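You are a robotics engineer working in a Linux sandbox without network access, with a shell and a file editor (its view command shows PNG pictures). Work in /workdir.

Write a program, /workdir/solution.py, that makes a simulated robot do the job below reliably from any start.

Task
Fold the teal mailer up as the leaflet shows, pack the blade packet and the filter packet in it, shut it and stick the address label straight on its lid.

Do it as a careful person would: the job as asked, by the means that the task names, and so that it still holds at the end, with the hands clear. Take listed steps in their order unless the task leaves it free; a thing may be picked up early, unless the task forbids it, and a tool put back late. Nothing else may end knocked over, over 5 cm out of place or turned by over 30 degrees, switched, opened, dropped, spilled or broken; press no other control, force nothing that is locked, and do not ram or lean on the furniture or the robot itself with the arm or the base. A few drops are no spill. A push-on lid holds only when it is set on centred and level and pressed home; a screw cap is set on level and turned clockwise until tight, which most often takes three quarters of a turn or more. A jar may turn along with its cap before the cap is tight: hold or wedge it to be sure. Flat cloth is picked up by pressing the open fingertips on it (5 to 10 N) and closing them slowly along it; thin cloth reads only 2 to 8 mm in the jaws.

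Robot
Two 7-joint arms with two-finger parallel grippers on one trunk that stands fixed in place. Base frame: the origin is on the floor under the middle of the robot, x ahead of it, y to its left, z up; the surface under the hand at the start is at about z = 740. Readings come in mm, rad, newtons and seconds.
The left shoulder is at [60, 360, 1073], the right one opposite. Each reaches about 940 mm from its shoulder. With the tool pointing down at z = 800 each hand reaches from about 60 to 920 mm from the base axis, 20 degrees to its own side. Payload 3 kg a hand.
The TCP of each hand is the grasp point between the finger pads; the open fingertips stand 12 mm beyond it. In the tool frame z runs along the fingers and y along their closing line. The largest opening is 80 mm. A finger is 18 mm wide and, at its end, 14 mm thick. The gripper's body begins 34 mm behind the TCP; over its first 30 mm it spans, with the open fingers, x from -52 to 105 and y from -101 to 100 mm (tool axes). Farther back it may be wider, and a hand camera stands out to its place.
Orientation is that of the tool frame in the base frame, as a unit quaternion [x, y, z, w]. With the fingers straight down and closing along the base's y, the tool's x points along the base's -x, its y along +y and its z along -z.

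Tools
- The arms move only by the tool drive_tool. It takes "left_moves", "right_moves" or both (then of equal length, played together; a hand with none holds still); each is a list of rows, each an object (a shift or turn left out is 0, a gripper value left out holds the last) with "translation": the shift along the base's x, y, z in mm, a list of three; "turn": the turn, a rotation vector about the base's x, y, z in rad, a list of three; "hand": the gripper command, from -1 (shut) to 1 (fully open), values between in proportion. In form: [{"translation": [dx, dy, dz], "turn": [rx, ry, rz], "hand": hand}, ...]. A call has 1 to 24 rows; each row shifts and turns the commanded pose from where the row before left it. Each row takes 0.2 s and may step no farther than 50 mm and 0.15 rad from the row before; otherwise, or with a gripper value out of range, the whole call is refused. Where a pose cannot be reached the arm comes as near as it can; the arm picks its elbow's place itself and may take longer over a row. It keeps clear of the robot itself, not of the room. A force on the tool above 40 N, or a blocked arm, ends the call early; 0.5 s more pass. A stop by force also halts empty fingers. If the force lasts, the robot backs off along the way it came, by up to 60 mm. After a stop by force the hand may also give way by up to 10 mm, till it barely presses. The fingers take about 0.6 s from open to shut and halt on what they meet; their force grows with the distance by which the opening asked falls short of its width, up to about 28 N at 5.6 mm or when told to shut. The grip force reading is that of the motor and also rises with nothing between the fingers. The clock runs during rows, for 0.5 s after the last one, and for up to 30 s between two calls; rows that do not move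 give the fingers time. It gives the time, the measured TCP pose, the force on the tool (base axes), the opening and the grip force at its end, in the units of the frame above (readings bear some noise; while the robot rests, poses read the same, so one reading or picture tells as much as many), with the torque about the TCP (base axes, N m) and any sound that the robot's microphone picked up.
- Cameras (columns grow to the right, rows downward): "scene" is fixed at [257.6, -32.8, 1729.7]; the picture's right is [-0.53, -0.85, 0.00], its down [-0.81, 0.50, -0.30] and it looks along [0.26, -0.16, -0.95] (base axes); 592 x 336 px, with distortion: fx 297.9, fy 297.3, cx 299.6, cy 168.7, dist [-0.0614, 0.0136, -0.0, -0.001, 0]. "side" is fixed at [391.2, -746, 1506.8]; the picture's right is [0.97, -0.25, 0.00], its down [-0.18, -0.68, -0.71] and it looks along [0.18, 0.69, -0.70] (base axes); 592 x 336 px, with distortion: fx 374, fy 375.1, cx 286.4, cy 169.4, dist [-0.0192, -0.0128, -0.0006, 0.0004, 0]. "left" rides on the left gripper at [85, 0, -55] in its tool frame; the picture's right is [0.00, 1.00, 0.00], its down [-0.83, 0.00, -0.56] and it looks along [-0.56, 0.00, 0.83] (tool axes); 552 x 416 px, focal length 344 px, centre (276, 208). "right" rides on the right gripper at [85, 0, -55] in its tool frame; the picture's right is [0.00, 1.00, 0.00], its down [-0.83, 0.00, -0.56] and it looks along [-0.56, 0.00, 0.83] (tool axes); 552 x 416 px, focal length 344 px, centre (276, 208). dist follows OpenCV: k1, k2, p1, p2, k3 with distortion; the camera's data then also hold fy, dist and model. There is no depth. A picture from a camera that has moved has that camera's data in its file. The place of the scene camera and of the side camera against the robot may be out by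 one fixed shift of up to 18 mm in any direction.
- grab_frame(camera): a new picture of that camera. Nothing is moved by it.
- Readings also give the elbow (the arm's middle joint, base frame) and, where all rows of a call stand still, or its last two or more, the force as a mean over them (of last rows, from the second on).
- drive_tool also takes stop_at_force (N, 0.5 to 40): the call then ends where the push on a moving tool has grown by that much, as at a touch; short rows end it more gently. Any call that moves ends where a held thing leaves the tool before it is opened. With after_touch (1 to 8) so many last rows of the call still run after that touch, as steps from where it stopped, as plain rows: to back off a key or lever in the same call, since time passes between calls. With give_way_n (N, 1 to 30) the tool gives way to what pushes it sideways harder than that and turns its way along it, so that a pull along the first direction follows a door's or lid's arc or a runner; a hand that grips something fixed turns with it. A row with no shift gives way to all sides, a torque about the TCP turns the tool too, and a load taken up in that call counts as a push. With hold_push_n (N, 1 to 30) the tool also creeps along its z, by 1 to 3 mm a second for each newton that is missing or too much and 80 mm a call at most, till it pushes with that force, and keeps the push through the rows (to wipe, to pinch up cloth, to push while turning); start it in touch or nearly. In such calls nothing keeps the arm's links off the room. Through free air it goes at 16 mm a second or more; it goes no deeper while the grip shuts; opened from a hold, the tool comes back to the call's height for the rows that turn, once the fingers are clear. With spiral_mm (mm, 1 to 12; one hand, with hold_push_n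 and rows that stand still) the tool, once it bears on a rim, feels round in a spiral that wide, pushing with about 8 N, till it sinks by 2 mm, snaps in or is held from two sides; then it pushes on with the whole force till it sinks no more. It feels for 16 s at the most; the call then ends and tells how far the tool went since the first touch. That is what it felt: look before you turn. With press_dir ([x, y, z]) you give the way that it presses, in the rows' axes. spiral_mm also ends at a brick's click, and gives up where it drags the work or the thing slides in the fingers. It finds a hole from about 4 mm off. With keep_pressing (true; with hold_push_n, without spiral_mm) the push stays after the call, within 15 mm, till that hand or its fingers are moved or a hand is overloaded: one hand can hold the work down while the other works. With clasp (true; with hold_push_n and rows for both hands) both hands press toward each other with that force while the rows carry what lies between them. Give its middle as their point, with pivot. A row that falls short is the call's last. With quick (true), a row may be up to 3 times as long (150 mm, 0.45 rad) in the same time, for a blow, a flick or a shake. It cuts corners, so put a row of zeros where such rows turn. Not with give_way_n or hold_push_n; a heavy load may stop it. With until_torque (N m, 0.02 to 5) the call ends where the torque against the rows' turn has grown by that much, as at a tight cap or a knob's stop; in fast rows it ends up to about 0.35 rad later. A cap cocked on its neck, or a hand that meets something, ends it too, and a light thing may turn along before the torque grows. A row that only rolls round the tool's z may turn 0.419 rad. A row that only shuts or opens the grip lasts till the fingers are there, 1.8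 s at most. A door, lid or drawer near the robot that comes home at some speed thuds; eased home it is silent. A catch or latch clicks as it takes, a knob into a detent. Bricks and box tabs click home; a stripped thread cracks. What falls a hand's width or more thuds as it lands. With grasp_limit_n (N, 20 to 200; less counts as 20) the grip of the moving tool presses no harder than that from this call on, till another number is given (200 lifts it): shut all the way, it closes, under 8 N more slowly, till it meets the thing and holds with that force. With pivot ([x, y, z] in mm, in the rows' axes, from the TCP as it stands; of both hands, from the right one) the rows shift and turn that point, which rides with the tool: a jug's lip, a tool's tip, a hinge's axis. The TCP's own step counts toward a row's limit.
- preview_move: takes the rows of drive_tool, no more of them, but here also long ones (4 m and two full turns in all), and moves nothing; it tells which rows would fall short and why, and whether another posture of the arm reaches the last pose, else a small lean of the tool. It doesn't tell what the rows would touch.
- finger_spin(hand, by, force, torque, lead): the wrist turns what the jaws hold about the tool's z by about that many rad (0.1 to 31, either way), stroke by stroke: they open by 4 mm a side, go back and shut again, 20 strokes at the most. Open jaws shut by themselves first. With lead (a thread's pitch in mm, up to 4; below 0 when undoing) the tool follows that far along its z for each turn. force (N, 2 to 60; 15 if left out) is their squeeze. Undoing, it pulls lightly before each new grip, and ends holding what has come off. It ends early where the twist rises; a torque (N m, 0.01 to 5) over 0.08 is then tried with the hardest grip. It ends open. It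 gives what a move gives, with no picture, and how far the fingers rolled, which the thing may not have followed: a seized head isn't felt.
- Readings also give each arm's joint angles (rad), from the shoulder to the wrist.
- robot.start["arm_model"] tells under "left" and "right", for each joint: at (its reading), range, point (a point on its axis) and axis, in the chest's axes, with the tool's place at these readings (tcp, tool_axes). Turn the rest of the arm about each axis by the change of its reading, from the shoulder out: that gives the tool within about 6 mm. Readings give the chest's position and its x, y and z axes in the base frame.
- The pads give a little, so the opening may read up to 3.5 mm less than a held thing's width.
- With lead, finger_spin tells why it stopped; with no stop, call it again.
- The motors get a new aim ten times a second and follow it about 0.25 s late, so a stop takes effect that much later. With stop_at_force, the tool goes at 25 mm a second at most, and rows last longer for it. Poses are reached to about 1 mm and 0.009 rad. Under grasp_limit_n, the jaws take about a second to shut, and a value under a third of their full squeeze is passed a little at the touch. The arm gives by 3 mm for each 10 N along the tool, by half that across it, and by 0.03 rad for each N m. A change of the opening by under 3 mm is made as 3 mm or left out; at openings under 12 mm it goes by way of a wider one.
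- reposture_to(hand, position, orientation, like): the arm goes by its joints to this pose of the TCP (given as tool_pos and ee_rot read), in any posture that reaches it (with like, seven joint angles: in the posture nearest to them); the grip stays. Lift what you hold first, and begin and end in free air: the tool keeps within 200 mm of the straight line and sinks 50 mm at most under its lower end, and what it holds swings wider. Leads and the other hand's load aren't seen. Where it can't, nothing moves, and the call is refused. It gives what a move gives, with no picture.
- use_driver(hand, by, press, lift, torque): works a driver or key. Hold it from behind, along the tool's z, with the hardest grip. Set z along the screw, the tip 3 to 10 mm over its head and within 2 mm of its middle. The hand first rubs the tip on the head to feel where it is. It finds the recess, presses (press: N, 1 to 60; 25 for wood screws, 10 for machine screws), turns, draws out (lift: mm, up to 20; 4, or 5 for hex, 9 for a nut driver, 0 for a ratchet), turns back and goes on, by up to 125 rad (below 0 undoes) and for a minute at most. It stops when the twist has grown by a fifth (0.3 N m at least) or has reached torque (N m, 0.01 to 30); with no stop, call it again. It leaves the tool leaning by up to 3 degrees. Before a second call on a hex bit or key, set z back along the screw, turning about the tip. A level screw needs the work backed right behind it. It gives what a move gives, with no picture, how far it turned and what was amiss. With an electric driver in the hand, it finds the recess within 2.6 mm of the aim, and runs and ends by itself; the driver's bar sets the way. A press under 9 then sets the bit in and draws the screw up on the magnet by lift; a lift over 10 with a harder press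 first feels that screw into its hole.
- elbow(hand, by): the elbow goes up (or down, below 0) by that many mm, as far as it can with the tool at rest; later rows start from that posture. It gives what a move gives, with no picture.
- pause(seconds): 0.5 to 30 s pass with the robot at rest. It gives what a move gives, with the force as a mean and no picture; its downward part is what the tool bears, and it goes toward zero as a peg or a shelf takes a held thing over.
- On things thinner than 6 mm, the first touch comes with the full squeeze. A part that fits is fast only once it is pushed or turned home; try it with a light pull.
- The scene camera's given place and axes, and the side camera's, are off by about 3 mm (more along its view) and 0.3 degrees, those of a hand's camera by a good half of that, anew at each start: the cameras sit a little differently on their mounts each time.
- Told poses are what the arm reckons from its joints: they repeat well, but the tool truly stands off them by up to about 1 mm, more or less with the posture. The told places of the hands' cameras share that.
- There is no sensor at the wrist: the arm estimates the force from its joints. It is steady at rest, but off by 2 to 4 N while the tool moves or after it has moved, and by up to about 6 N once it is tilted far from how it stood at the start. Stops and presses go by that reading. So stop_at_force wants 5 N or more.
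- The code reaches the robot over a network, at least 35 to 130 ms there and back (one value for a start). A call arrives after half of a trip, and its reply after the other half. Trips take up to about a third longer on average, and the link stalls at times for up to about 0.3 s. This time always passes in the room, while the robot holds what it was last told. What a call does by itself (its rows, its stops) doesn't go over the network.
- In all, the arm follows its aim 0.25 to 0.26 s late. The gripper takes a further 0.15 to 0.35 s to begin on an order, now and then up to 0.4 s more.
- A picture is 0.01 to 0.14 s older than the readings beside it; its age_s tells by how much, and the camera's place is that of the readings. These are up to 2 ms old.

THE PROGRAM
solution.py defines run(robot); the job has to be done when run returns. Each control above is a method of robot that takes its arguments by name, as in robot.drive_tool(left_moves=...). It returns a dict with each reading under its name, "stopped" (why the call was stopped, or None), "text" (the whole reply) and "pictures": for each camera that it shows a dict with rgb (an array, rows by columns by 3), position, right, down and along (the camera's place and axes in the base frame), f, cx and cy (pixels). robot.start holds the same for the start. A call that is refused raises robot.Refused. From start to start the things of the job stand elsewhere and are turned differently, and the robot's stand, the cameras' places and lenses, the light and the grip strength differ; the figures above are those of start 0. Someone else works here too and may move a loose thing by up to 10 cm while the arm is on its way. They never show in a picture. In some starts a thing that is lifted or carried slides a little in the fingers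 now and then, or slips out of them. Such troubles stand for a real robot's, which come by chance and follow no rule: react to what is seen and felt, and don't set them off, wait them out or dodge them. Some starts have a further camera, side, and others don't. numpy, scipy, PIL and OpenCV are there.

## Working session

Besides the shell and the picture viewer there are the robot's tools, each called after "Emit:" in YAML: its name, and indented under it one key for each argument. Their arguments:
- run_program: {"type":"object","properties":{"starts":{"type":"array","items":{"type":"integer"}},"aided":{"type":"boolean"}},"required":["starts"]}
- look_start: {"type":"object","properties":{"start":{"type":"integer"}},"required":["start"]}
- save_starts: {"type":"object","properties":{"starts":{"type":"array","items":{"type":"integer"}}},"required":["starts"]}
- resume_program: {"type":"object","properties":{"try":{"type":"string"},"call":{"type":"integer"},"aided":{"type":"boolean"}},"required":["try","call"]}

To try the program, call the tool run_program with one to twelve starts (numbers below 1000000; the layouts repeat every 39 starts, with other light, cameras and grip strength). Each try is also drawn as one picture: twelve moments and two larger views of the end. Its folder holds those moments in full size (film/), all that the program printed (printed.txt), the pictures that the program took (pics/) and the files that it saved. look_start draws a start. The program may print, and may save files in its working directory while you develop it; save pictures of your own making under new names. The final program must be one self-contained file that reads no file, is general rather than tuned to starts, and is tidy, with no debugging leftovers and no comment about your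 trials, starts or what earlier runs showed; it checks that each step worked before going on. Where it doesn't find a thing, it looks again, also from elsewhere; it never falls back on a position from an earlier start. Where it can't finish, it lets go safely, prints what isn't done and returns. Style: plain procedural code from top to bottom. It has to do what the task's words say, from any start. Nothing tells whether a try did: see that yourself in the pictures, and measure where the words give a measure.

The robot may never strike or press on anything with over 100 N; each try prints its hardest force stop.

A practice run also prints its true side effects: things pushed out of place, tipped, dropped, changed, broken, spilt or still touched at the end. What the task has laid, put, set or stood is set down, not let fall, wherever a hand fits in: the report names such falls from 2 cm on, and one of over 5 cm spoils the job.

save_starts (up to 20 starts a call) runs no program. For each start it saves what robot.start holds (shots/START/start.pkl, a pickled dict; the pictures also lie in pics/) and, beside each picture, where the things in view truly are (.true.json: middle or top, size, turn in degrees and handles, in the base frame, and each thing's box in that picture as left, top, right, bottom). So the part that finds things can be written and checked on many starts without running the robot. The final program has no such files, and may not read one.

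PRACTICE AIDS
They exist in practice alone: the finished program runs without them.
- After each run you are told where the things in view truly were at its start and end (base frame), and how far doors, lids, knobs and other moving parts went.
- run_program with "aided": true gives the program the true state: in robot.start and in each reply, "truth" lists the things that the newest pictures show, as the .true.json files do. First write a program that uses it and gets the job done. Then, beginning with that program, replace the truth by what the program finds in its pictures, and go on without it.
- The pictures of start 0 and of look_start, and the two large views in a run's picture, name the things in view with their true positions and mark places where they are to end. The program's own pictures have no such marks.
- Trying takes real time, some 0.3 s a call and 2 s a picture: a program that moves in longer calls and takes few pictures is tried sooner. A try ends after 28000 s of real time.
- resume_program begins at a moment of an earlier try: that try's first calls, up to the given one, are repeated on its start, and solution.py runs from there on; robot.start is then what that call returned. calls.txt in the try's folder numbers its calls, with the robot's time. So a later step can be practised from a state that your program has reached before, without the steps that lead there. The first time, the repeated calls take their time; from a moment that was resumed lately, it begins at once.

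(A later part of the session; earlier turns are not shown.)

```bash
cd /workdir; ls; wc -l src/*.py; cat src/c_steps.py
```

```text
__pycache__
dev
out
pics
runs
shots
solution.py
src
src_aided
start0
tools
  387 src/a_base.py
  298 src/a_fit.py
  314 src/b_vision.py
  714 src/c_steps.py
   81 src/d_run.py
   98 src/z_dev.py
 1892 total

# ---------------------------------------------------------------- moving the mailer

def mid_lane(yaw):
    """The pose at which the flat blank, turned to this yaw, lies in the middle of the free part of the table."""
    corners = placed(vec(0, 0, yaw), [corner for *_, outline in PANELS.values() for corner in outline])
    middle = (corners.min(0) + corners.max(0)) / 2
    return vec(S['edge'] + 188 - middle[0], S['lane'] - middle[1], yaw)


def route(goal, turn):
    """The poses through which the mailer goes to the goal while it turns by so much."""
    yaw = S['pose']['mailer'][2]
    if abs(turn) < 10:
        return [goal]
    return [mid_lane(yaw + k * turn) for k in np.linspace(0, 1, int(abs(turn) / 12) + 2)] + [goal]


def riding(hand, poses, lift=0):
    """The waypoints that keep a hand in its place on the mailer as that goes through these poses."""
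    p, R, way = tip(hand), attitude(hand), []
    for pose in poses:
        use_frame(pose)
        way.append(at(p + raised(lift), R))
    use_frame(S['pose']['mailer'])
    return way


def now_at(pose):
    S['pose']['mailer'] = vec(*pose)
    use_frame(pose)


def feeder_rim():
    corners = placed(S['pose']['feeder'], [(-60, 59), (-60, -59), (-25, -83), (25, -83), (60, -59), (60, 59)])
    return np.concatenate([np.linspace(a, b, 20) for a, b in zip(corners, np.roll(corners, 1, 0))])


def feeder_reach(x0, x1):
    """The largest y that the feeder and its label take up between these two x."""
    x, y = feeder_rim().T
    return max(y[(x > x0) & (x < x1)], default=-1000)


def room_for_caging():
    u, v, _ = np.array([to_frame(vec(x, y, TABLE)) for x, y in feeder_rim()]).T
    u, v = u * side('right'), np.abs(v - 125)
    return not ((u < 250) & (v < 35) | (u < 168) & (v < 118)).any()


def skim(hands):
    """Feel for the table with the fingertips and leave them just clear of it, lower than the card's top."""
    def height(hand):
        return tip(hand)[2] + attitude(hand).apply(finger_points())[:, 2].min()

    move({hand: shifted(hand, raised(-2 - height(hand))) for hand in hands}, step=0.8, rest=2)
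    take_aim(hands)
    S['pressing'].update(hands)
    if max(map(height, hands)) > 2.2:
        raise Trouble('a finger has come down on the card')
    level = {hand: tip(hand) + raised(1.4) for hand in hands}
    move({hand: shifted(hand, raised(5)) for hand in hands}, rest=1)
    move({hand: at(level[hand], attitude(hand)) for hand in hands}, step=0.8)


def nudge_from_feeder():
    """Push the flat blank away from the feeder by the end of a back ear, with the hand leaning clear of the feeder."""
    s = side('right')
    R = tool(0, 30, 180, s)
    stand_by('left', *to_base((0, 60, 0))[:2], 380)
    arrive('right', vec(s * 152, 72, 110), R, 0, NUDGING, out=0)
    check_still_there()
    move({'right': at(vec(s * 152, 72, 7), R)}, step=20)
    skim(['right'])
    move({'right': shifted('right', (-s * 68, 0, 0))}, step=8)
    move({'right': [shifted('right', (s * 3, 0, 5)), shifted('right', raised(100))]})
    now_at((*to_base((-s * 60, 0, 0))[:2], S['pose']['mailer'][2]))


def push_flat(goal):
    """Cage the flat blank between fingertips in the notches behind its back ears, and slide it."""
    R = {hand: tool(0, s=side(hand)) for hand in HANDS}

    def in_notches(u, v, z):
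        return {hand: at(vec(side(hand) * u, v, z), R[hand], 0) for hand in HANDS}

    for hand in HANDS:
        repose(hand, in_notches(160, 125, 220)[hand], CAGING)
    move(in_notches(132, 125, 110))
    check_still_there()
    move(in_notches(132, 125, 4), step=20, rest=1)
    skim(HANDS)
    move({hand: at(vec(side(hand) * 122, 121.5, tip(hand)[2]), R[hand]) for hand in HANDS}, step=5)
    slack = 1.5 if goal[2] < 0 else 4.5
    poses = route(goal + (18, 0, 0), wrap(goal[2] - S['pose']['mailer'][2])) + [goal - (slack, 0, 0)]
    move({hand: riding(hand, poses) for hand in HANDS}, step=7, turn=0.05)
    now_at(goal)
    move({hand: [shifted(hand, (side(hand) * 4, 0, 3)), shifted(hand, (side(hand) * 4, 0, 100))] for hand in HANDS})


def carry(hand, goal, lift=12, turn=0):
    """Lift the pinched mailer a little and set it down at the goal."""
    way = [shifted(hand, raised(lift))] + riding(hand, route(goal, turn), lift)
    move({hand: way}, step=15, turn=0.09, rest=2)
    now_at(goal)
    move({hand: shifted(hand, raised(-lift))}, step=6, rest=2)
    check_card(hand)


def turn_round(hand, panel, goal):
    """Turn the mailer end for end by its raised front wall or tuck flap."""
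    s = side(hand)
    spot = (-s * 40, -91) if panel == 'front' else (-s * 30, 247)
    lean, posture = (20, TURNING) if S['edge'] < 440 else (6, TURNING_FAR)
    slope = 90 - S['folds']['front'] if panel == 'front' else S['folds']['tuck'] - 90
    pinch(hand, on_panel(panel, S['folds'], spot), about_u(slope) * tool(180, lean, 0, s), posture, out=0)
    way = -OUTWARD[hand]
    carry(hand, goal, 20, way * ((goal[2] - S['pose']['mailer'][2]) * way % 360))
    let_go(hand)


def pinch_front(hand, u):
    s, fold = side(hand), S['folds']['front']
    p = on_panel('front', S['folds'], (s * u, -88))
    pinch(hand, p, about_u(90 - fold) * tool(0, 26, 0, s), PINCHING_WALL)


def pinch_tuck(hand, u, lean, posture):
    s, fold = side(hand), S['folds']['tuck']
    pinch(hand, on_panel('tuck', {'tuck': fold}, (s * u, 240)), about_u(fold - 90) * tool(0, lean, 0, s), posture)


def nearer_hand():
    return 'left' if S['lane'] > 0 else 'right'


def bring(x, y, yaw, within=(5, 12, 3)):
    """Have the mailer at this pose, by whatever handle it offers so far."""
    def miss():
        dx, dy, turn = vec(x, y, yaw) - S['pose']['mailer']
        return vec(dx, dy, wrap(turn))

    aim = vec(x, y, yaw)
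    for _ in range(6):
        before = np.abs(miss())
        if (before <= within).all():
            return
        handle = 'front' if S['folds']['front'] > 60 else 'tuck' if S['folds']['tuck'] > 60 else None
        if handle is None:
            push_flat(aim) if room_for_caging() else nudge_from_feeder()
        elif before[2] > 90:
            turn_round(nearer_hand(), handle, aim)
        else:
            pinch_front('left', 45) if handle == 'front' else pinch_tuck('left', 20, 20, PINCHING_TUCK)
            carry('left', aim)
            let_go('left')
        look()
        if max(*before, *np.abs(miss())) < 20:
            aim = aim + 0.7 * miss()
    if (np.abs(miss()) > within).any():
        raise Trouble('the mailer does not go where it is put')


# ---------------------------------------------------------------- folding

def bring_over_edge(panel, within=(3, 12, 3)):
    """Have the front wall or the tuck flap overhang the table's edge, and leave room before the robot's stand."""
    end = S['edge'] - min(26, S['edge'] - STAND - 82)
    bring(*((end + 110.3, S['lane'], -90) if panel == 'front' else (end + 267.7, S['lane'], 90)), within)


def fold_at_edge(panel):
    """Fold the front wall or the tuck flap up from below, where it overhangs the table's edge."""
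    bring_over_edge(panel)
    holder = nearer_hand()
    hand = OTHER[holder]
    e, hold, end, most = (-1, 28, -110.3, 137) if panel == 'front' else (1, 146.6, 267.7, 176)
    u, R = 32 * side(hand), tool(-90 * e, 44, 90 * e)
    low = R if S['edge'] > STAND + 125 else tool(-90 * e, 32, 90 * e)

    def under(fold):
        turned = low if fold < 10 else R
        return touching(panel, {panel: fold}, (u, end - e * np.interp(fold, (0, 25), (5, 11))), turned), turned

    def sweep(folds, step):
        move({hand: [at(*under(fold)) for fold in folds]}, step, rest=2)

    entry = under(0)[0] + (0, 4 * e, 0)
    arrive(hand, entry + low.apply([0, 0, -110]), low, 0, UNDER_EDGE)
    hold_down(holder, (12 * side(holder), hold), tool(90 * e, 42, -90 * e), 80, 24, HOLDING_FAR)
    S['hoped'] = {panel: 92, ('front ear', 1): -29, ('front ear', -1): -29} if panel == 'front' else {panel: 104}
    move({hand: at(entry, low)}, step=12)
    sweep(np.linspace(0, 60, 9), 8)
    sweep(np.linspace(60, most, 13), 10)
    if panel == 'front':
        sweep((145, 152, 159, 163), 2.5)
    dwell(16)
    sweep(np.linspace(max(most, 150), 80 if panel == 'front' else 93, 11), 10)
    move({hand: [shifted(hand, (0, 25 * e, 10)), shifted(hand, (40 * side(hand), 40 * e, 120))],
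          holder: [shifted(holder, raised(30)), shifted(holder, raised(120))]})
    look()


def fold_wing(hand):
    """Lift the lid by its tuck flap, get a finger under the wing, lay the lid down again and fold the wing."""
    bring_over_edge('tuck', (12, 14, 5))
    s, holder = side(hand), OTHER[hand]
    wing, R = ('wing', s), tool(180, 46, 0, s)

    def sweep(first, last, step):
        folds = np.linspace(first, last, 8)
        spots = [(s * 114, np.interp(fold, (40, 90), (180, 166))) for fold in folds]
        move({hand: [at(touching(wing, {wing: fold}, spot, R), R) for fold, spot in zip(folds, spots)]}, step)

    arrive(hand, vec(s * 190, 150, 140), tool(180, 30, 0, s), 0, HOOKING, out=20)
    pinch_tuck(holder, 20, 20, PINCHING_TUCK)
    flat = swung(holder, (0, 216.6, CARD / 2), about_u(8))
    move({holder: shifted(holder, raised(45)), hand: at(vec(s * 160, 180, 60), R)}, step=15)
    move({hand: [at(vec(s * 150, 180, 10), R), at(vec(s * 111, 180, 10), R)]}, step=12)
    move({holder: flat}, step=5)
    press(holder, 14, keep=True)
    S['hoped'] = {wing: 93}
    sweep(45, 100, 12)
    sweep(100, 156, 12)
    dwell(12)
    sweep(156, 90, 15)
    move({hand: [shifted(hand, (s * 20, 0, 10)), shifted(hand, (s * 50, 0, 100))]})
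    let_go(holder)
    look()


def fold_back_wall():
    """Tip the lid over the table's edge, then push it up into a tent, so the back wall folds and the lid lies back."""
    overhang = 35
    pinch_tuck('left', 15, 22, LIFTING_TUCK)
    carry('left', vec(S['edge'] + 112 + overhang, S['lane'], 90), 6)
    hold_down('right', (6 * side('right'), -31), tool(-90, 18, -175), 0, 22, HOLDING_BASE)
    offset, R = tip('left') - vec(0, 216.6, CARD / 2), attitude('left')

    def tent(back, slope, wrist):
        crease = on_panel('lid', {'back': back, 'lid': slope - back}, (0, 216.6))
        return at(crease + about_u(wrist).apply(offset), about_u(wrist) * R)

    def on_edge(back):
        a = np.radians(back)
        return -np.degrees(np.arctan2(58 * np.sin(a), 58 + overhang - 58 * np.cos(a)))

    seesaw = [tent(back, on_edge(back), wrist) for back, wrist in ((4, -4), (8, -8), (12, -12), (16, -15), (20, -17))]
    S['hoped'] = {'back': 73, 'lid': -78}
    move_pressing({'left': seesaw}, 7, step=2)
    move({'left': [tent(30, -30, -20), tent(45, -30, -22), tent(60, -27, -24)]}, step=4, rest=1)
    move({'left': [tent(80, -21, -24), tent(100, -12, -22), tent(120, -3, -18), tent(139, 5, -14)]}, step=8)
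    dwell(15)
    move({'left': [tent(120, 2, -10), tent(100, 0, -5), tent(80, 2, 0)]}, step=10, rest=2)
    let_go('left')
    move({'right': shifted('right', raised(110))}, step=25)
    look()


def bring_for_side(room):
    """Have the mailer near the middle, with so much room between its centre and the feeder."""
    x = min(550, S['edge'] + 235)
    bring(x, max(-40, feeder_reach(x - 70, x + 130) + 262, feeder_reach(x - 30, x + 45) + room), 90, (12, 15, 4))


def fold_back_ear(hand):
    s = side(hand)
    ear = ('back ear', s)

    def holding(fold):
        Rp, tp = panel_frames({'back': 86, ear: fold})[ear]
        return tp + Rp @ vec(s * 114, 91, 0), pointing(Rp @ vec(-s * 0.15, -1, 0), Rp @ vec(s, 0, 0))

    start = S['folds'][ear]
    p, R = holding(start)
    wide = p + (0, (86 - S['folds']['back']) * 0.6, 0)
    arrive(hand, wide + raised(80), R, 56, PINCHING_EAR)
    move({hand: at(wide, R)}, step=20)
    move({hand: at(p, R, 0)}, rest=4)
    check_card(hand)
    S['hoped'][ear] = 78
    move({hand: [at(*holding(fold)) for fold in np.linspace(start, 135, 10)[1:]]}, rest=2)
    dwell(4)
    move({hand: [at(*holding(fold)) for fold in (120, 105, 90, 80)]})
    S['folds'][ear] = S['hoped'].pop(ear)
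    grip(hand, 24)
    move({hand: shifted(hand, raised(70))})


def fold_front_ear(hand):
    s = side(hand)
    ear, R = ('front ear', s), tool(-90, 10, 0, s)
    folds = [-40] + list(range(-25, 141, 15)) + [152]
    way = [touching(ear, {'front': S['folds']['front'], ear: fold}, (s * 122, -87), R, 5 * (fold == -40))
           for fold in folds]
    move({hand: at(way[0] + raised(80), R, 0)})
    move({hand: at(way[0], R)}, step=25)
    S['hoped'][ear] = 85
    move({hand: [at(p, R) for p in way[1:]]}, step=12, rest=2)
    dwell(3)
    move({hand: [at(p, R) for p in way[-2:6:-1]] + [at(way[7] + (s * 4, 0, 70), R)]}, step=20)


def fold_ears(hand):
    bring_for_side(240)
    s, holder = side(hand), OTHER[hand]
    pinch_front(holder, 56 if hand == 'left' else 52)
    press(holder, 10, keep=True)
    if S['folds']['back ear', s] < 55:
        fold_back_ear(hand)
    if S['folds']['front ear', s] < 55:
        fold_front_ear(hand)
    let_go(holder)
    look()


def pinch_back_upright(hand):
    s = side(hand)

    def holding(fold):
        return on_panel('back', {'back': fold}, (s * 83, 90)), about_u(fold - 90) * tool(0, 32, 0, s)

    pinch(hand, *holding(min(S['folds']['back'] + 3, 89)), PINCHING_WALL, 40, out=20)
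    move({hand: at(*holding(89))}, step=4, rest=1)


def raise_flap(hand, pivot):
    """Tip the mailer with the holding hand, get a finger under the side flap, set it down and push the flap up."""
    s, holder = side(hand), OTHER[hand]

    def corner(u, z, lean):
        k = np.radians(lean)
        return at(vec(s * (u + 14 * np.cos(k)), -8, z - 14 * np.sin(k)), tool(-90, lean, 0, s), 0)

    def arc(radius, fold, lean):
        return corner(88 + radius * np.cos(np.radians(fold)), radius * np.sin(np.radians(fold)), lean)

    repose(hand, corner(240, 210, 41), ROLLING)
    move({hand: corner(225, 125, 41)})
    flat = shifted(holder)
    tilt = np.degrees((120 if pivot > 100 else 108) / (pivot + 208))
    move({holder: swung(holder, (-s * pivot, 0, 0), about((0, -s, 0), tilt)), hand: corner(222, 66, 41)}, step=12)
    move({hand: arc(107, 38, 41)}, step=12)
    move({holder: flat}, step=5)
    press(holder, 8, keep=True)
    move({hand: [arc(104, fold, 41 * (90 - fold) / 52) for fold in np.linspace(46, 90, 6)]}, step=12)


def astride_wall(hand, u, z, gap):
    s = side(hand)
    return at(vec(s * u, -8, z), tool(-90, s=s), gap)


def roll_flap(hand):
    """Roll the upright flap over the ears."""
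    S['clicks'] = 0
    move({hand: [astride_wall(hand, *place) for place in ((91, 98, 10), (82, 85, 26), (77, 68, 42))]}, step=6)
    move({hand: [astride_wall(hand, *place) for place in ((77, 50, 42), (79, 36, 34), (82, 28, 26))]}, step=5)


def press_tabs(hand):
    """Squeeze the rolled wall shut and press it down until both of its tabs have clicked into their slots."""
< truncated lines 383-385 >
...and: astride_wall(hand, u, 20, gap)}, rest=3)
    tolerating('left the tool', press, hand, 12)
    for again, gap in enumerate((7, 14, 5, 15, 3, 12)):
        if again < 2 or S['clicks'] < 2:
            tolerating('left the tool', grip, hand, gap)
            tolerating('left the tool', press, hand, 20 + 2 * again)
    S['latched'][hand] = S['clicks'] >= 2
    move({hand: shifted(hand, raised(4), 24)}, rest=3)
    move({hand: shifted(hand, raised(80))})


def fold_side(hand):
    bring_for_side(395 if hand == 'right' else 240)
    s, holder = side(hand), OTHER[hand]
    first = not side_locked(holder)
    if first:
        pinch_back_upright(holder)
    else:
        pinch_front(holder, 52)
    press(holder, 8 if first else 10, keep=True)
    S['hoped'] = {(name, s): 90 for name in ('outer', 'top', 'inner')} | {'back': 89}
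    if side_locked(hand):
        arrive(hand, vec(s * 84, -8, 100), tool(-90, s=s), 40, ROLLING)
        move({hand: [astride_wall(hand, 84, 50, 40), astride_wall(hand, 82, 28, 26)]}, step=8)
    else:
        raise_flap(hand, 208 if first else 88)
        roll_flap(hand)
    press_tabs(hand)
    let_go(holder)
    look()
    if side_locked(hand):
        square = [(name, s) for name in ('outer', 'top', 'inner', 'front ear', 'back ear')]
        S['folds'].update(dict.fromkeys(square if first else square + ['front', 'back'], 90))


def side_locked(hand):
    return locked(S['folds'], side(hand))


def ears_in(hand):
    return side_locked(hand) or min(S['folds'][name, side(hand)] for name in ('front ear', 'back ear')) > 55


# ---------------------------------------------------------------- packing

def on_packet(hold, pose, height=0, gap=None):
    """The left hand's waypoint for this hold on a packet that is so high over this pose."""
    use_frame(pose)
    return at(hold['spot'] + raised(height), tool(hold['turn'], *hold['lean']), gap)


def travel(hold, pose, height, gap=None, step=35):
    """Take the left hand over a pose, turning it the way that its wrist allows."""
    (p0, R0), goal = S['aim']['left'], on_packet(hold, pose, height, gap)
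    x, y, _ = R0.apply([1, 0, 0])
    turn = camera_azimuth(pose, hold) - (wrap(np.degrees(np.arctan2(y, x)) - 135) + 135)
    move({'left': [((p0 + goal[0]) / 2, about_z(turn / 2) * R0, gap), goal]}, step=step)


def come_over(name, ways):
    """Bring the open left hand down over a packet, following it in the hand's pictures; gives the hold to use."""
    stand_by('left', *S['pose'][name][:2], 0)
    for _ in range(4):
        planned = S['pose'][name]
        hold, room = best_hold(ways, planned, surroundings(name))
        if room < 0 < hold['gap']:
            raise Trouble(f'there is no room for the hand at the {name} packet')
        for height in (125, 45):
            travel(hold, S['pose'][name], height, 80)
            try:
                read_packet(name, [photograph('left')], S['pose'][name], 110)
            except Trouble:
                if height == 45 and S['pose'][name] is planned:
                    raise
            if np.abs(S['pose'][name] - planned).max() > 12:
                move({'left': shifted('left', raised(125 - height))})
                break
        else:
            move({'left': on_packet(hold, S['pose'][name], 24, hold['gap'])}, step=15, rest=3)
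            return hold
    raise Trouble(f'the {name} packet does not lie still')


def leave_packet(name, pose):
    S['pose'][name] = pose
    move({'left': shifted('left', raised(115))}, step=30)
    grip('left', 80)
    try:
        read_packet(name, [photograph('left')], pose, 60)
    except Trouble:
        look_for_packet(name)


def drag_clear(name):
    """Draw a packet out of a tight place with the fingertips on its top."""
    hold = come_over(name, drags())
    spot = roomier_spot(name, hold)
    move({'left': on_packet(hold, S['pose'][name], 3)}, step=8)
    press('left', 6, 6)
    move_pressing({'left': on_packet(hold, spot, tip('left')[2] - hold['spot'][2])}, 6, step=6)
    leave_packet(name, spot)


def check_packet_held():
    if not holds_packet():
        raise Trouble('the packet is not in the fingers')


def take_packet(name, plain):
    hold = come_over(name, holds(name, plain))
    move({'left': on_packet(hold, S['pose'][name])}, stop_at_force=12)
    grip('left', 0, 4)
    check_packet_held()
    move({'left': shifted('left', raised(26))}, step=15)
    return hold


def set_packet_down(hold, pose, height):
    check_packet_held()
    lower_onto('left', on_packet(hold, pose, height))
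    grip('left', reading('left', 'finger_gap') + 8, 4)


def easy_to_take(name, plain):
    """Whether there is room to grip a packet; a plain grip is one that also fits into the mailer."""
    return best_hold(holds(name, plain), S['pose'][name], surroundings(name))[1] > 4


def out_of_lane(name):
    return at_pose(S['pose'][name], packet_points(name, 0))[:, 1].min() > S['lane'] + 234


def lies_handy(name):
    """Whether a packet is out of the mailer's way and can be taken up for packing."""
    return out_of_lane(name) and easy_to_take(name, True)


def move_aside(name):
    """Lay a packet on bare table beside the lane."""
    if not easy_to_take(name, False):
        drag_clear(name)
    hold = take_packet(name, False)
    spot = free_spot(name, hold)
    travel(hold, spot, 28)
    set_packet_down(hold, spot, 0.5)
    leave_packet(name, spot)


def bring_for_packing():
    x = min(535, S['edge'] + 215)
    bring(x, max(-40, feeder_reach(x - 100, x + 200) + 170), 90, (15, 20, 6))


def pack(name):
    """Lay the blade packet along the back wall, or the filter packet in front of it."""
    bring_for_packing()
    if not easy_to_take(name, True):
        move_aside(name)
    hold = take_packet(name, True)
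    use_frame(S['pose']['mailer'])
    yaw = S['pose']['mailer'][2] - hold['turn'] + (0 if name == 'blade' else 90)
    beside, inside, in_place = (vec(*to_base((u, v, 0))[:2], yaw) for u, v in
                                ([(175, -10), (0, 2), (0, 28)] if name == 'blade' else [(150, -20), (0, -14), (0, -14)]))
    height = 50 if S['pose'][name][1] > beside[1] else 130
    if height > 50:
        move({'left': on_packet(hold, S['pose'][name], height)})
    travel(hold, beside, height)
    move({'left': [on_packet(hold, beside, 90), on_packet(hold, inside, 90), on_packet(hold, inside, 36)]}, step=30)
    set_packet_down(hold, inside, 11)
    move({'left': shifted('left', raised(115))}, step=30)
    use_frame(S['pose']['mailer'])
    if name == 'blade':
        R = tool(90)
        move({'left': at(vec(0, -32, 127), R, 40)})
        move({'left': at(vec(0, -32, 45), R)}, step=20)
        move({'left': at(vec(0, -32, 16.5), R)}, stop_at_force=12)
        move({'left': at(vec(0, 2, 16.5), R)}, step=6, rest=1)
        move({'left': [shifted('left', (0, -5, 0)), shifted('left', (0, -5, 120))]}, step=30)
    S['pose'][name] = in_place
    look()
    look_for_packet(name)


def packed(name):
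    use_frame(S['pose']['mailer'])
    u, v, _ = np.abs(to_frame(vec(*S['pose'][name][:2], TABLE)))
    return u < 65 and v < 45


# ---------------------------------------------------------------- shutting

def raise_lid():
    """With the left hand on the side wall, swing the lid up by its tuck flap and open the flap out a little."""
    s = side('right')

    def holding(lid, slope):
        folds = {'back': 91, 'lid': lid, 'tuck': slope - 91 - lid}
        return on_panel('tuck', folds, (s * 28, 234)), about_u(slope - 90) * tool(0, 12, 0, s)

    wall, R = vec(-s * 80.5, -30, 67.5), tool(-40, 48, -40, -s)
    arrive('left', wall + (-s * 10, 0, 50), R, 0, PINCHING_WALL, out=20)
    move({'left': at(wall + raised(3), R)}, step=15)
    press('left', 14, 6, keep=True)
    if abs(tip('left')[2] - wall[2]) > 4:
        raise Trouble('the finger is not on the side wall')
    folds = S['folds']
    start = folds['back'] + folds['lid'] - 91
    p, R = holding(start, folds['back'] + folds['lid'] + folds['tuck'])
    arrive('right', p + R.apply([0, 0, -70]), R, 50, PINCHING_TUCK, out=20)
    move({'right': [at(p + R.apply([0, 0, -14]), R), at(p + R.apply([0, 0, -14]), R, 20)]}, step=20, rest=2)
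    move({'right': at(p, R)}, step=8)
    grip('right', 0)
    check_card('right')
    S['hoped'] = {'lid': 91, 'tuck': 88}
    lids = [lid for lid in range(-72, 37, 12) if lid > start + 5]
    move({'right': [at(*holding(lid, np.interp(lid, (-72, -48, -36), (110, 126, 128)))) for lid in lids]}, step=15)
    check_card('right')
    move({'left': [shifted('left', (-s * 6, 0, 12)), shifted('left', (-s * 90, 0, 60))]}, step=20)
    move({'right': [at(*holding(lid, 128)) for lid in (45, 55)]}, step=12)


def shut_lid():
    """Hold the lid between the left fingers, bend the tuck flap in behind the front wall and press the lid home."""
    bring_for_packing()
    s = side('right')
    R = tool(-90, 34, -90)

    def astride(lid, back=0):
        on_lid, behind = on_panel('lid', {'back': 91, 'lid': lid}, (-s * 25, 154), -CARD / 2), vec(-s * 25, 55.5, 45)
        span = behind - on_lid
        R = about_u(np.degrees(np.arctan2(span[2], span[1]))) * tool(0, 10, 0, -s)
        return (on_lid + behind) / 2 - R.apply([0, 0, back + 1.5]), R, np.linalg.norm(span)

    def on_tuck(lid, tuck, v, gap=0):
        return at(touching('tuck', {'back': 91, 'lid': lid, 'tuck': tuck}, (s * 10, v), R, gap), R, 0)

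    def on_lid(lid, gap=0):
        return at(touching('lid', {'back': 91, 'lid': lid}, (s * 10, 203), R, gap), R, 0)

    raise_lid()
    arrive('left', *astride(55, 50), BEHIND_LID)
    move({'left': at(*astride(55, 10))}, step=20)
    move({'left': at(*astride(55))}, step=3)
    let_go('right', 60)
    move({'right': on_tuck(55, 40, 254.6, 25)})
    move({'right': [on_tuck(55, tuck, 254.6) for tuck in (45, 58, 70, 82, 94, 106, 116, 126)]}, step=8, rest=1)
    move({'left': [at(*astride(lid)) for lid in (60, 65, 70)],
          'right': [on_tuck(*place) for place in ((60, 126, 253.6), (65, 122, 248.6), (70, 116, 242.6))]}, step=3, rest=1)
    move({'right': [shifted('right', (0, -18, 8)), shifted('right', (0, -18, 45)), on_lid(70, 10)]}, step=15)
    move({'right': [on_lid(lid) for lid in (70, 76, 82, 88)]}, step=4)
    press('right', 12, 8)
    dwell(10)
    move({'left': shifted('left', attitude('left').apply([0, 0, -80]))}, step=25)
    move({'right': shifted('right', raised(14))}, step=3, rest=3)
    move({'right': shifted('right', raised(120))}, step=15)
    S['folds'].update({'back': 91, ('wing', 1): 90, ('wing', -1): 90})
    look()


# ---------------------------------------------------------------- the label

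def in_reach(hand, way):
    rows, _ = rows_for({hand: way}, 20, 1)
    return 'out of reach' not in S['robot'].preview_move(**{f'{hand}_moves': rows[hand][:24]})['text']


def come_to_label():
    """Find a skew of the right hand, across the line from its shoulder, at which its wrist can take the label.

    Gives the hand's attitude to the label and the arm's posture for laying it on."""
    dx, dy = S['pose']['label'][:2] - RIGHT_SHOULDER
    bearing = S['pose']['label'][2] + 90 - np.degrees(np.arctan2(dy, dx))
    for skew in sorted((-30, -42, 0, 10), key=lambda skew: abs(bearing + 1.25 * skew) < 24):
        camera, peeling, laying = (0, PEELING, PEELING) if skew < 0 else (180, PEELING_FROM_OUTSIDE, LAYING_TURNED)
        R = about(about_u(-40).apply([0, 0, 1]), skew) * tool(camera, 50, -90)
        try:
            repose('right', at(vec(0, -40, 200), R), peeling)
        except Trouble:
            continue
        if in_reach('right', [at(vec(0, v, z), R) for v, z in ((-52, 90), (-52, 68), (-20, 68), (-10, 200))]):
            return R, laying
    raise Trouble('the label is out of reach')


def peel_label():
    """Pinch the end of the label that sticks out of the feeder, and peel it off upwards."""
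    use_frame(look_at_label())
    R, laying = come_to_label()
    move({'right': at(vec(0, -50, 90), R, 24)}, step=20)
    move({'right': [at(vec(0, -50, 75), R), at(vec(0, -22, 75), R)]}, step=10, rest=1)
    move({'right': at(vec(0, -22, 83), R)}, step=3, rest=1)
    grip('right', 0, 6, grasp_limit_n=20)
    S['label grip'] = R, laying
    move({'right': [at(vec(0, v, z), R) for v, z in ((-21, 87), (-20, 92), (-17, 103), (-10, 125))]}, step=2, rest=1)
    move({'right': shifted('right', raised(75))})
    if laying is LAYING_TURNED:
        unwind_wrist()


def unwind_wrist():
    """With the label hanging straight down over the feeder, roll the right wrist to the other end of its range."""
    use_frame((0, 0, 0))
    place = vec(*np.minimum(S['pose']['label'][:2], (600, -380)), 260)
    turns = [at(place, tool(camera)) for camera in (S['pose']['label'][2] + 180, 180, 260, 340)]
    move({'right': [shifted('right', raised(260 - tip('right')[2]))] + turns}, step=30)


def lay_label():
    """Lay the label's far end on the lid, press it there and let go of the near end."""
    if not S['label grip']:
        peel_label()
    (R, laying), finger = S['label grip'], tool(90, 35, 90)
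    use_frame(label_place())
    repose('left', at(vec(-30, 60, 200), finger), PRESSING_LABEL)
    from_any([245, 300, 360], lambda height: repose('right', at(vec(110, -50, height), R), laying))
    move({'right': at(vec(0, -9, 160), R), 'left': shifted('left', gap=80)}, step=30, rest=4)
    slide = read_held_label(photograph('left'))
    if slide is None:
        S['label grip'] = None
        raise Trouble('the label is not in the fingers')
    back = about_z(-slide[2])

    def righted(*p):
        return at(back.apply(vec(*p) - (*slide[:2], 0)), back * R)

    move({'right': righted(0, -9, 106), 'left': shifted('left', gap=0)}, step=10)
    move({'right': righted(0, -21, 78), 'left': at(vec(0, 30, 110), finger)}, step=4, rest=2)
    move({'left': [at(vec(0, 20, 80), finger), at(vec(0, 20, 66), finger)]}, step=8)
    press('left', 10, 6, keep=True)
    across, S['label grip'] = attitude('right').apply([0, 7, 0]), None
    move({'right': shifted('right', across * np.sign(across[2]), 14)}, rest=4)
    move({'right': [shifted('right', (0, -30, 0)), shifted('right', (10, -60, 50))]}, step=4)
    move({'left': shifted('left', raised(20)), 'right': shifted('right', (150, 0, 110))}, step=20)
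    look()


def dab_label():
    """Press the label down all over, lifting the fingertips clear between presses."""
    use_frame(label_on_lid())
    finger = tool(90, 10, 90)
    repose('left', at(vec(0, 20, 200), finger), PRESSING_LABEL)
    move({'left': at(vec(0, 20, 90), finger, 0)}, rest=3)
    for v in (19, 31, 6, -6, -19, -31):
        for u in (-10, 10):
            move({'left': [at(vec(u, v - 7, 74), finger), at(vec(u, v - 7, 65), finger)]}, step=10)
            press('left', 8, 5)
            move({'left': shifted('left', raised(13))}, step=15)
    move({'left': shifted('left', raised(70))}, step=15)
    S['dabbed'] = True
    look()
```

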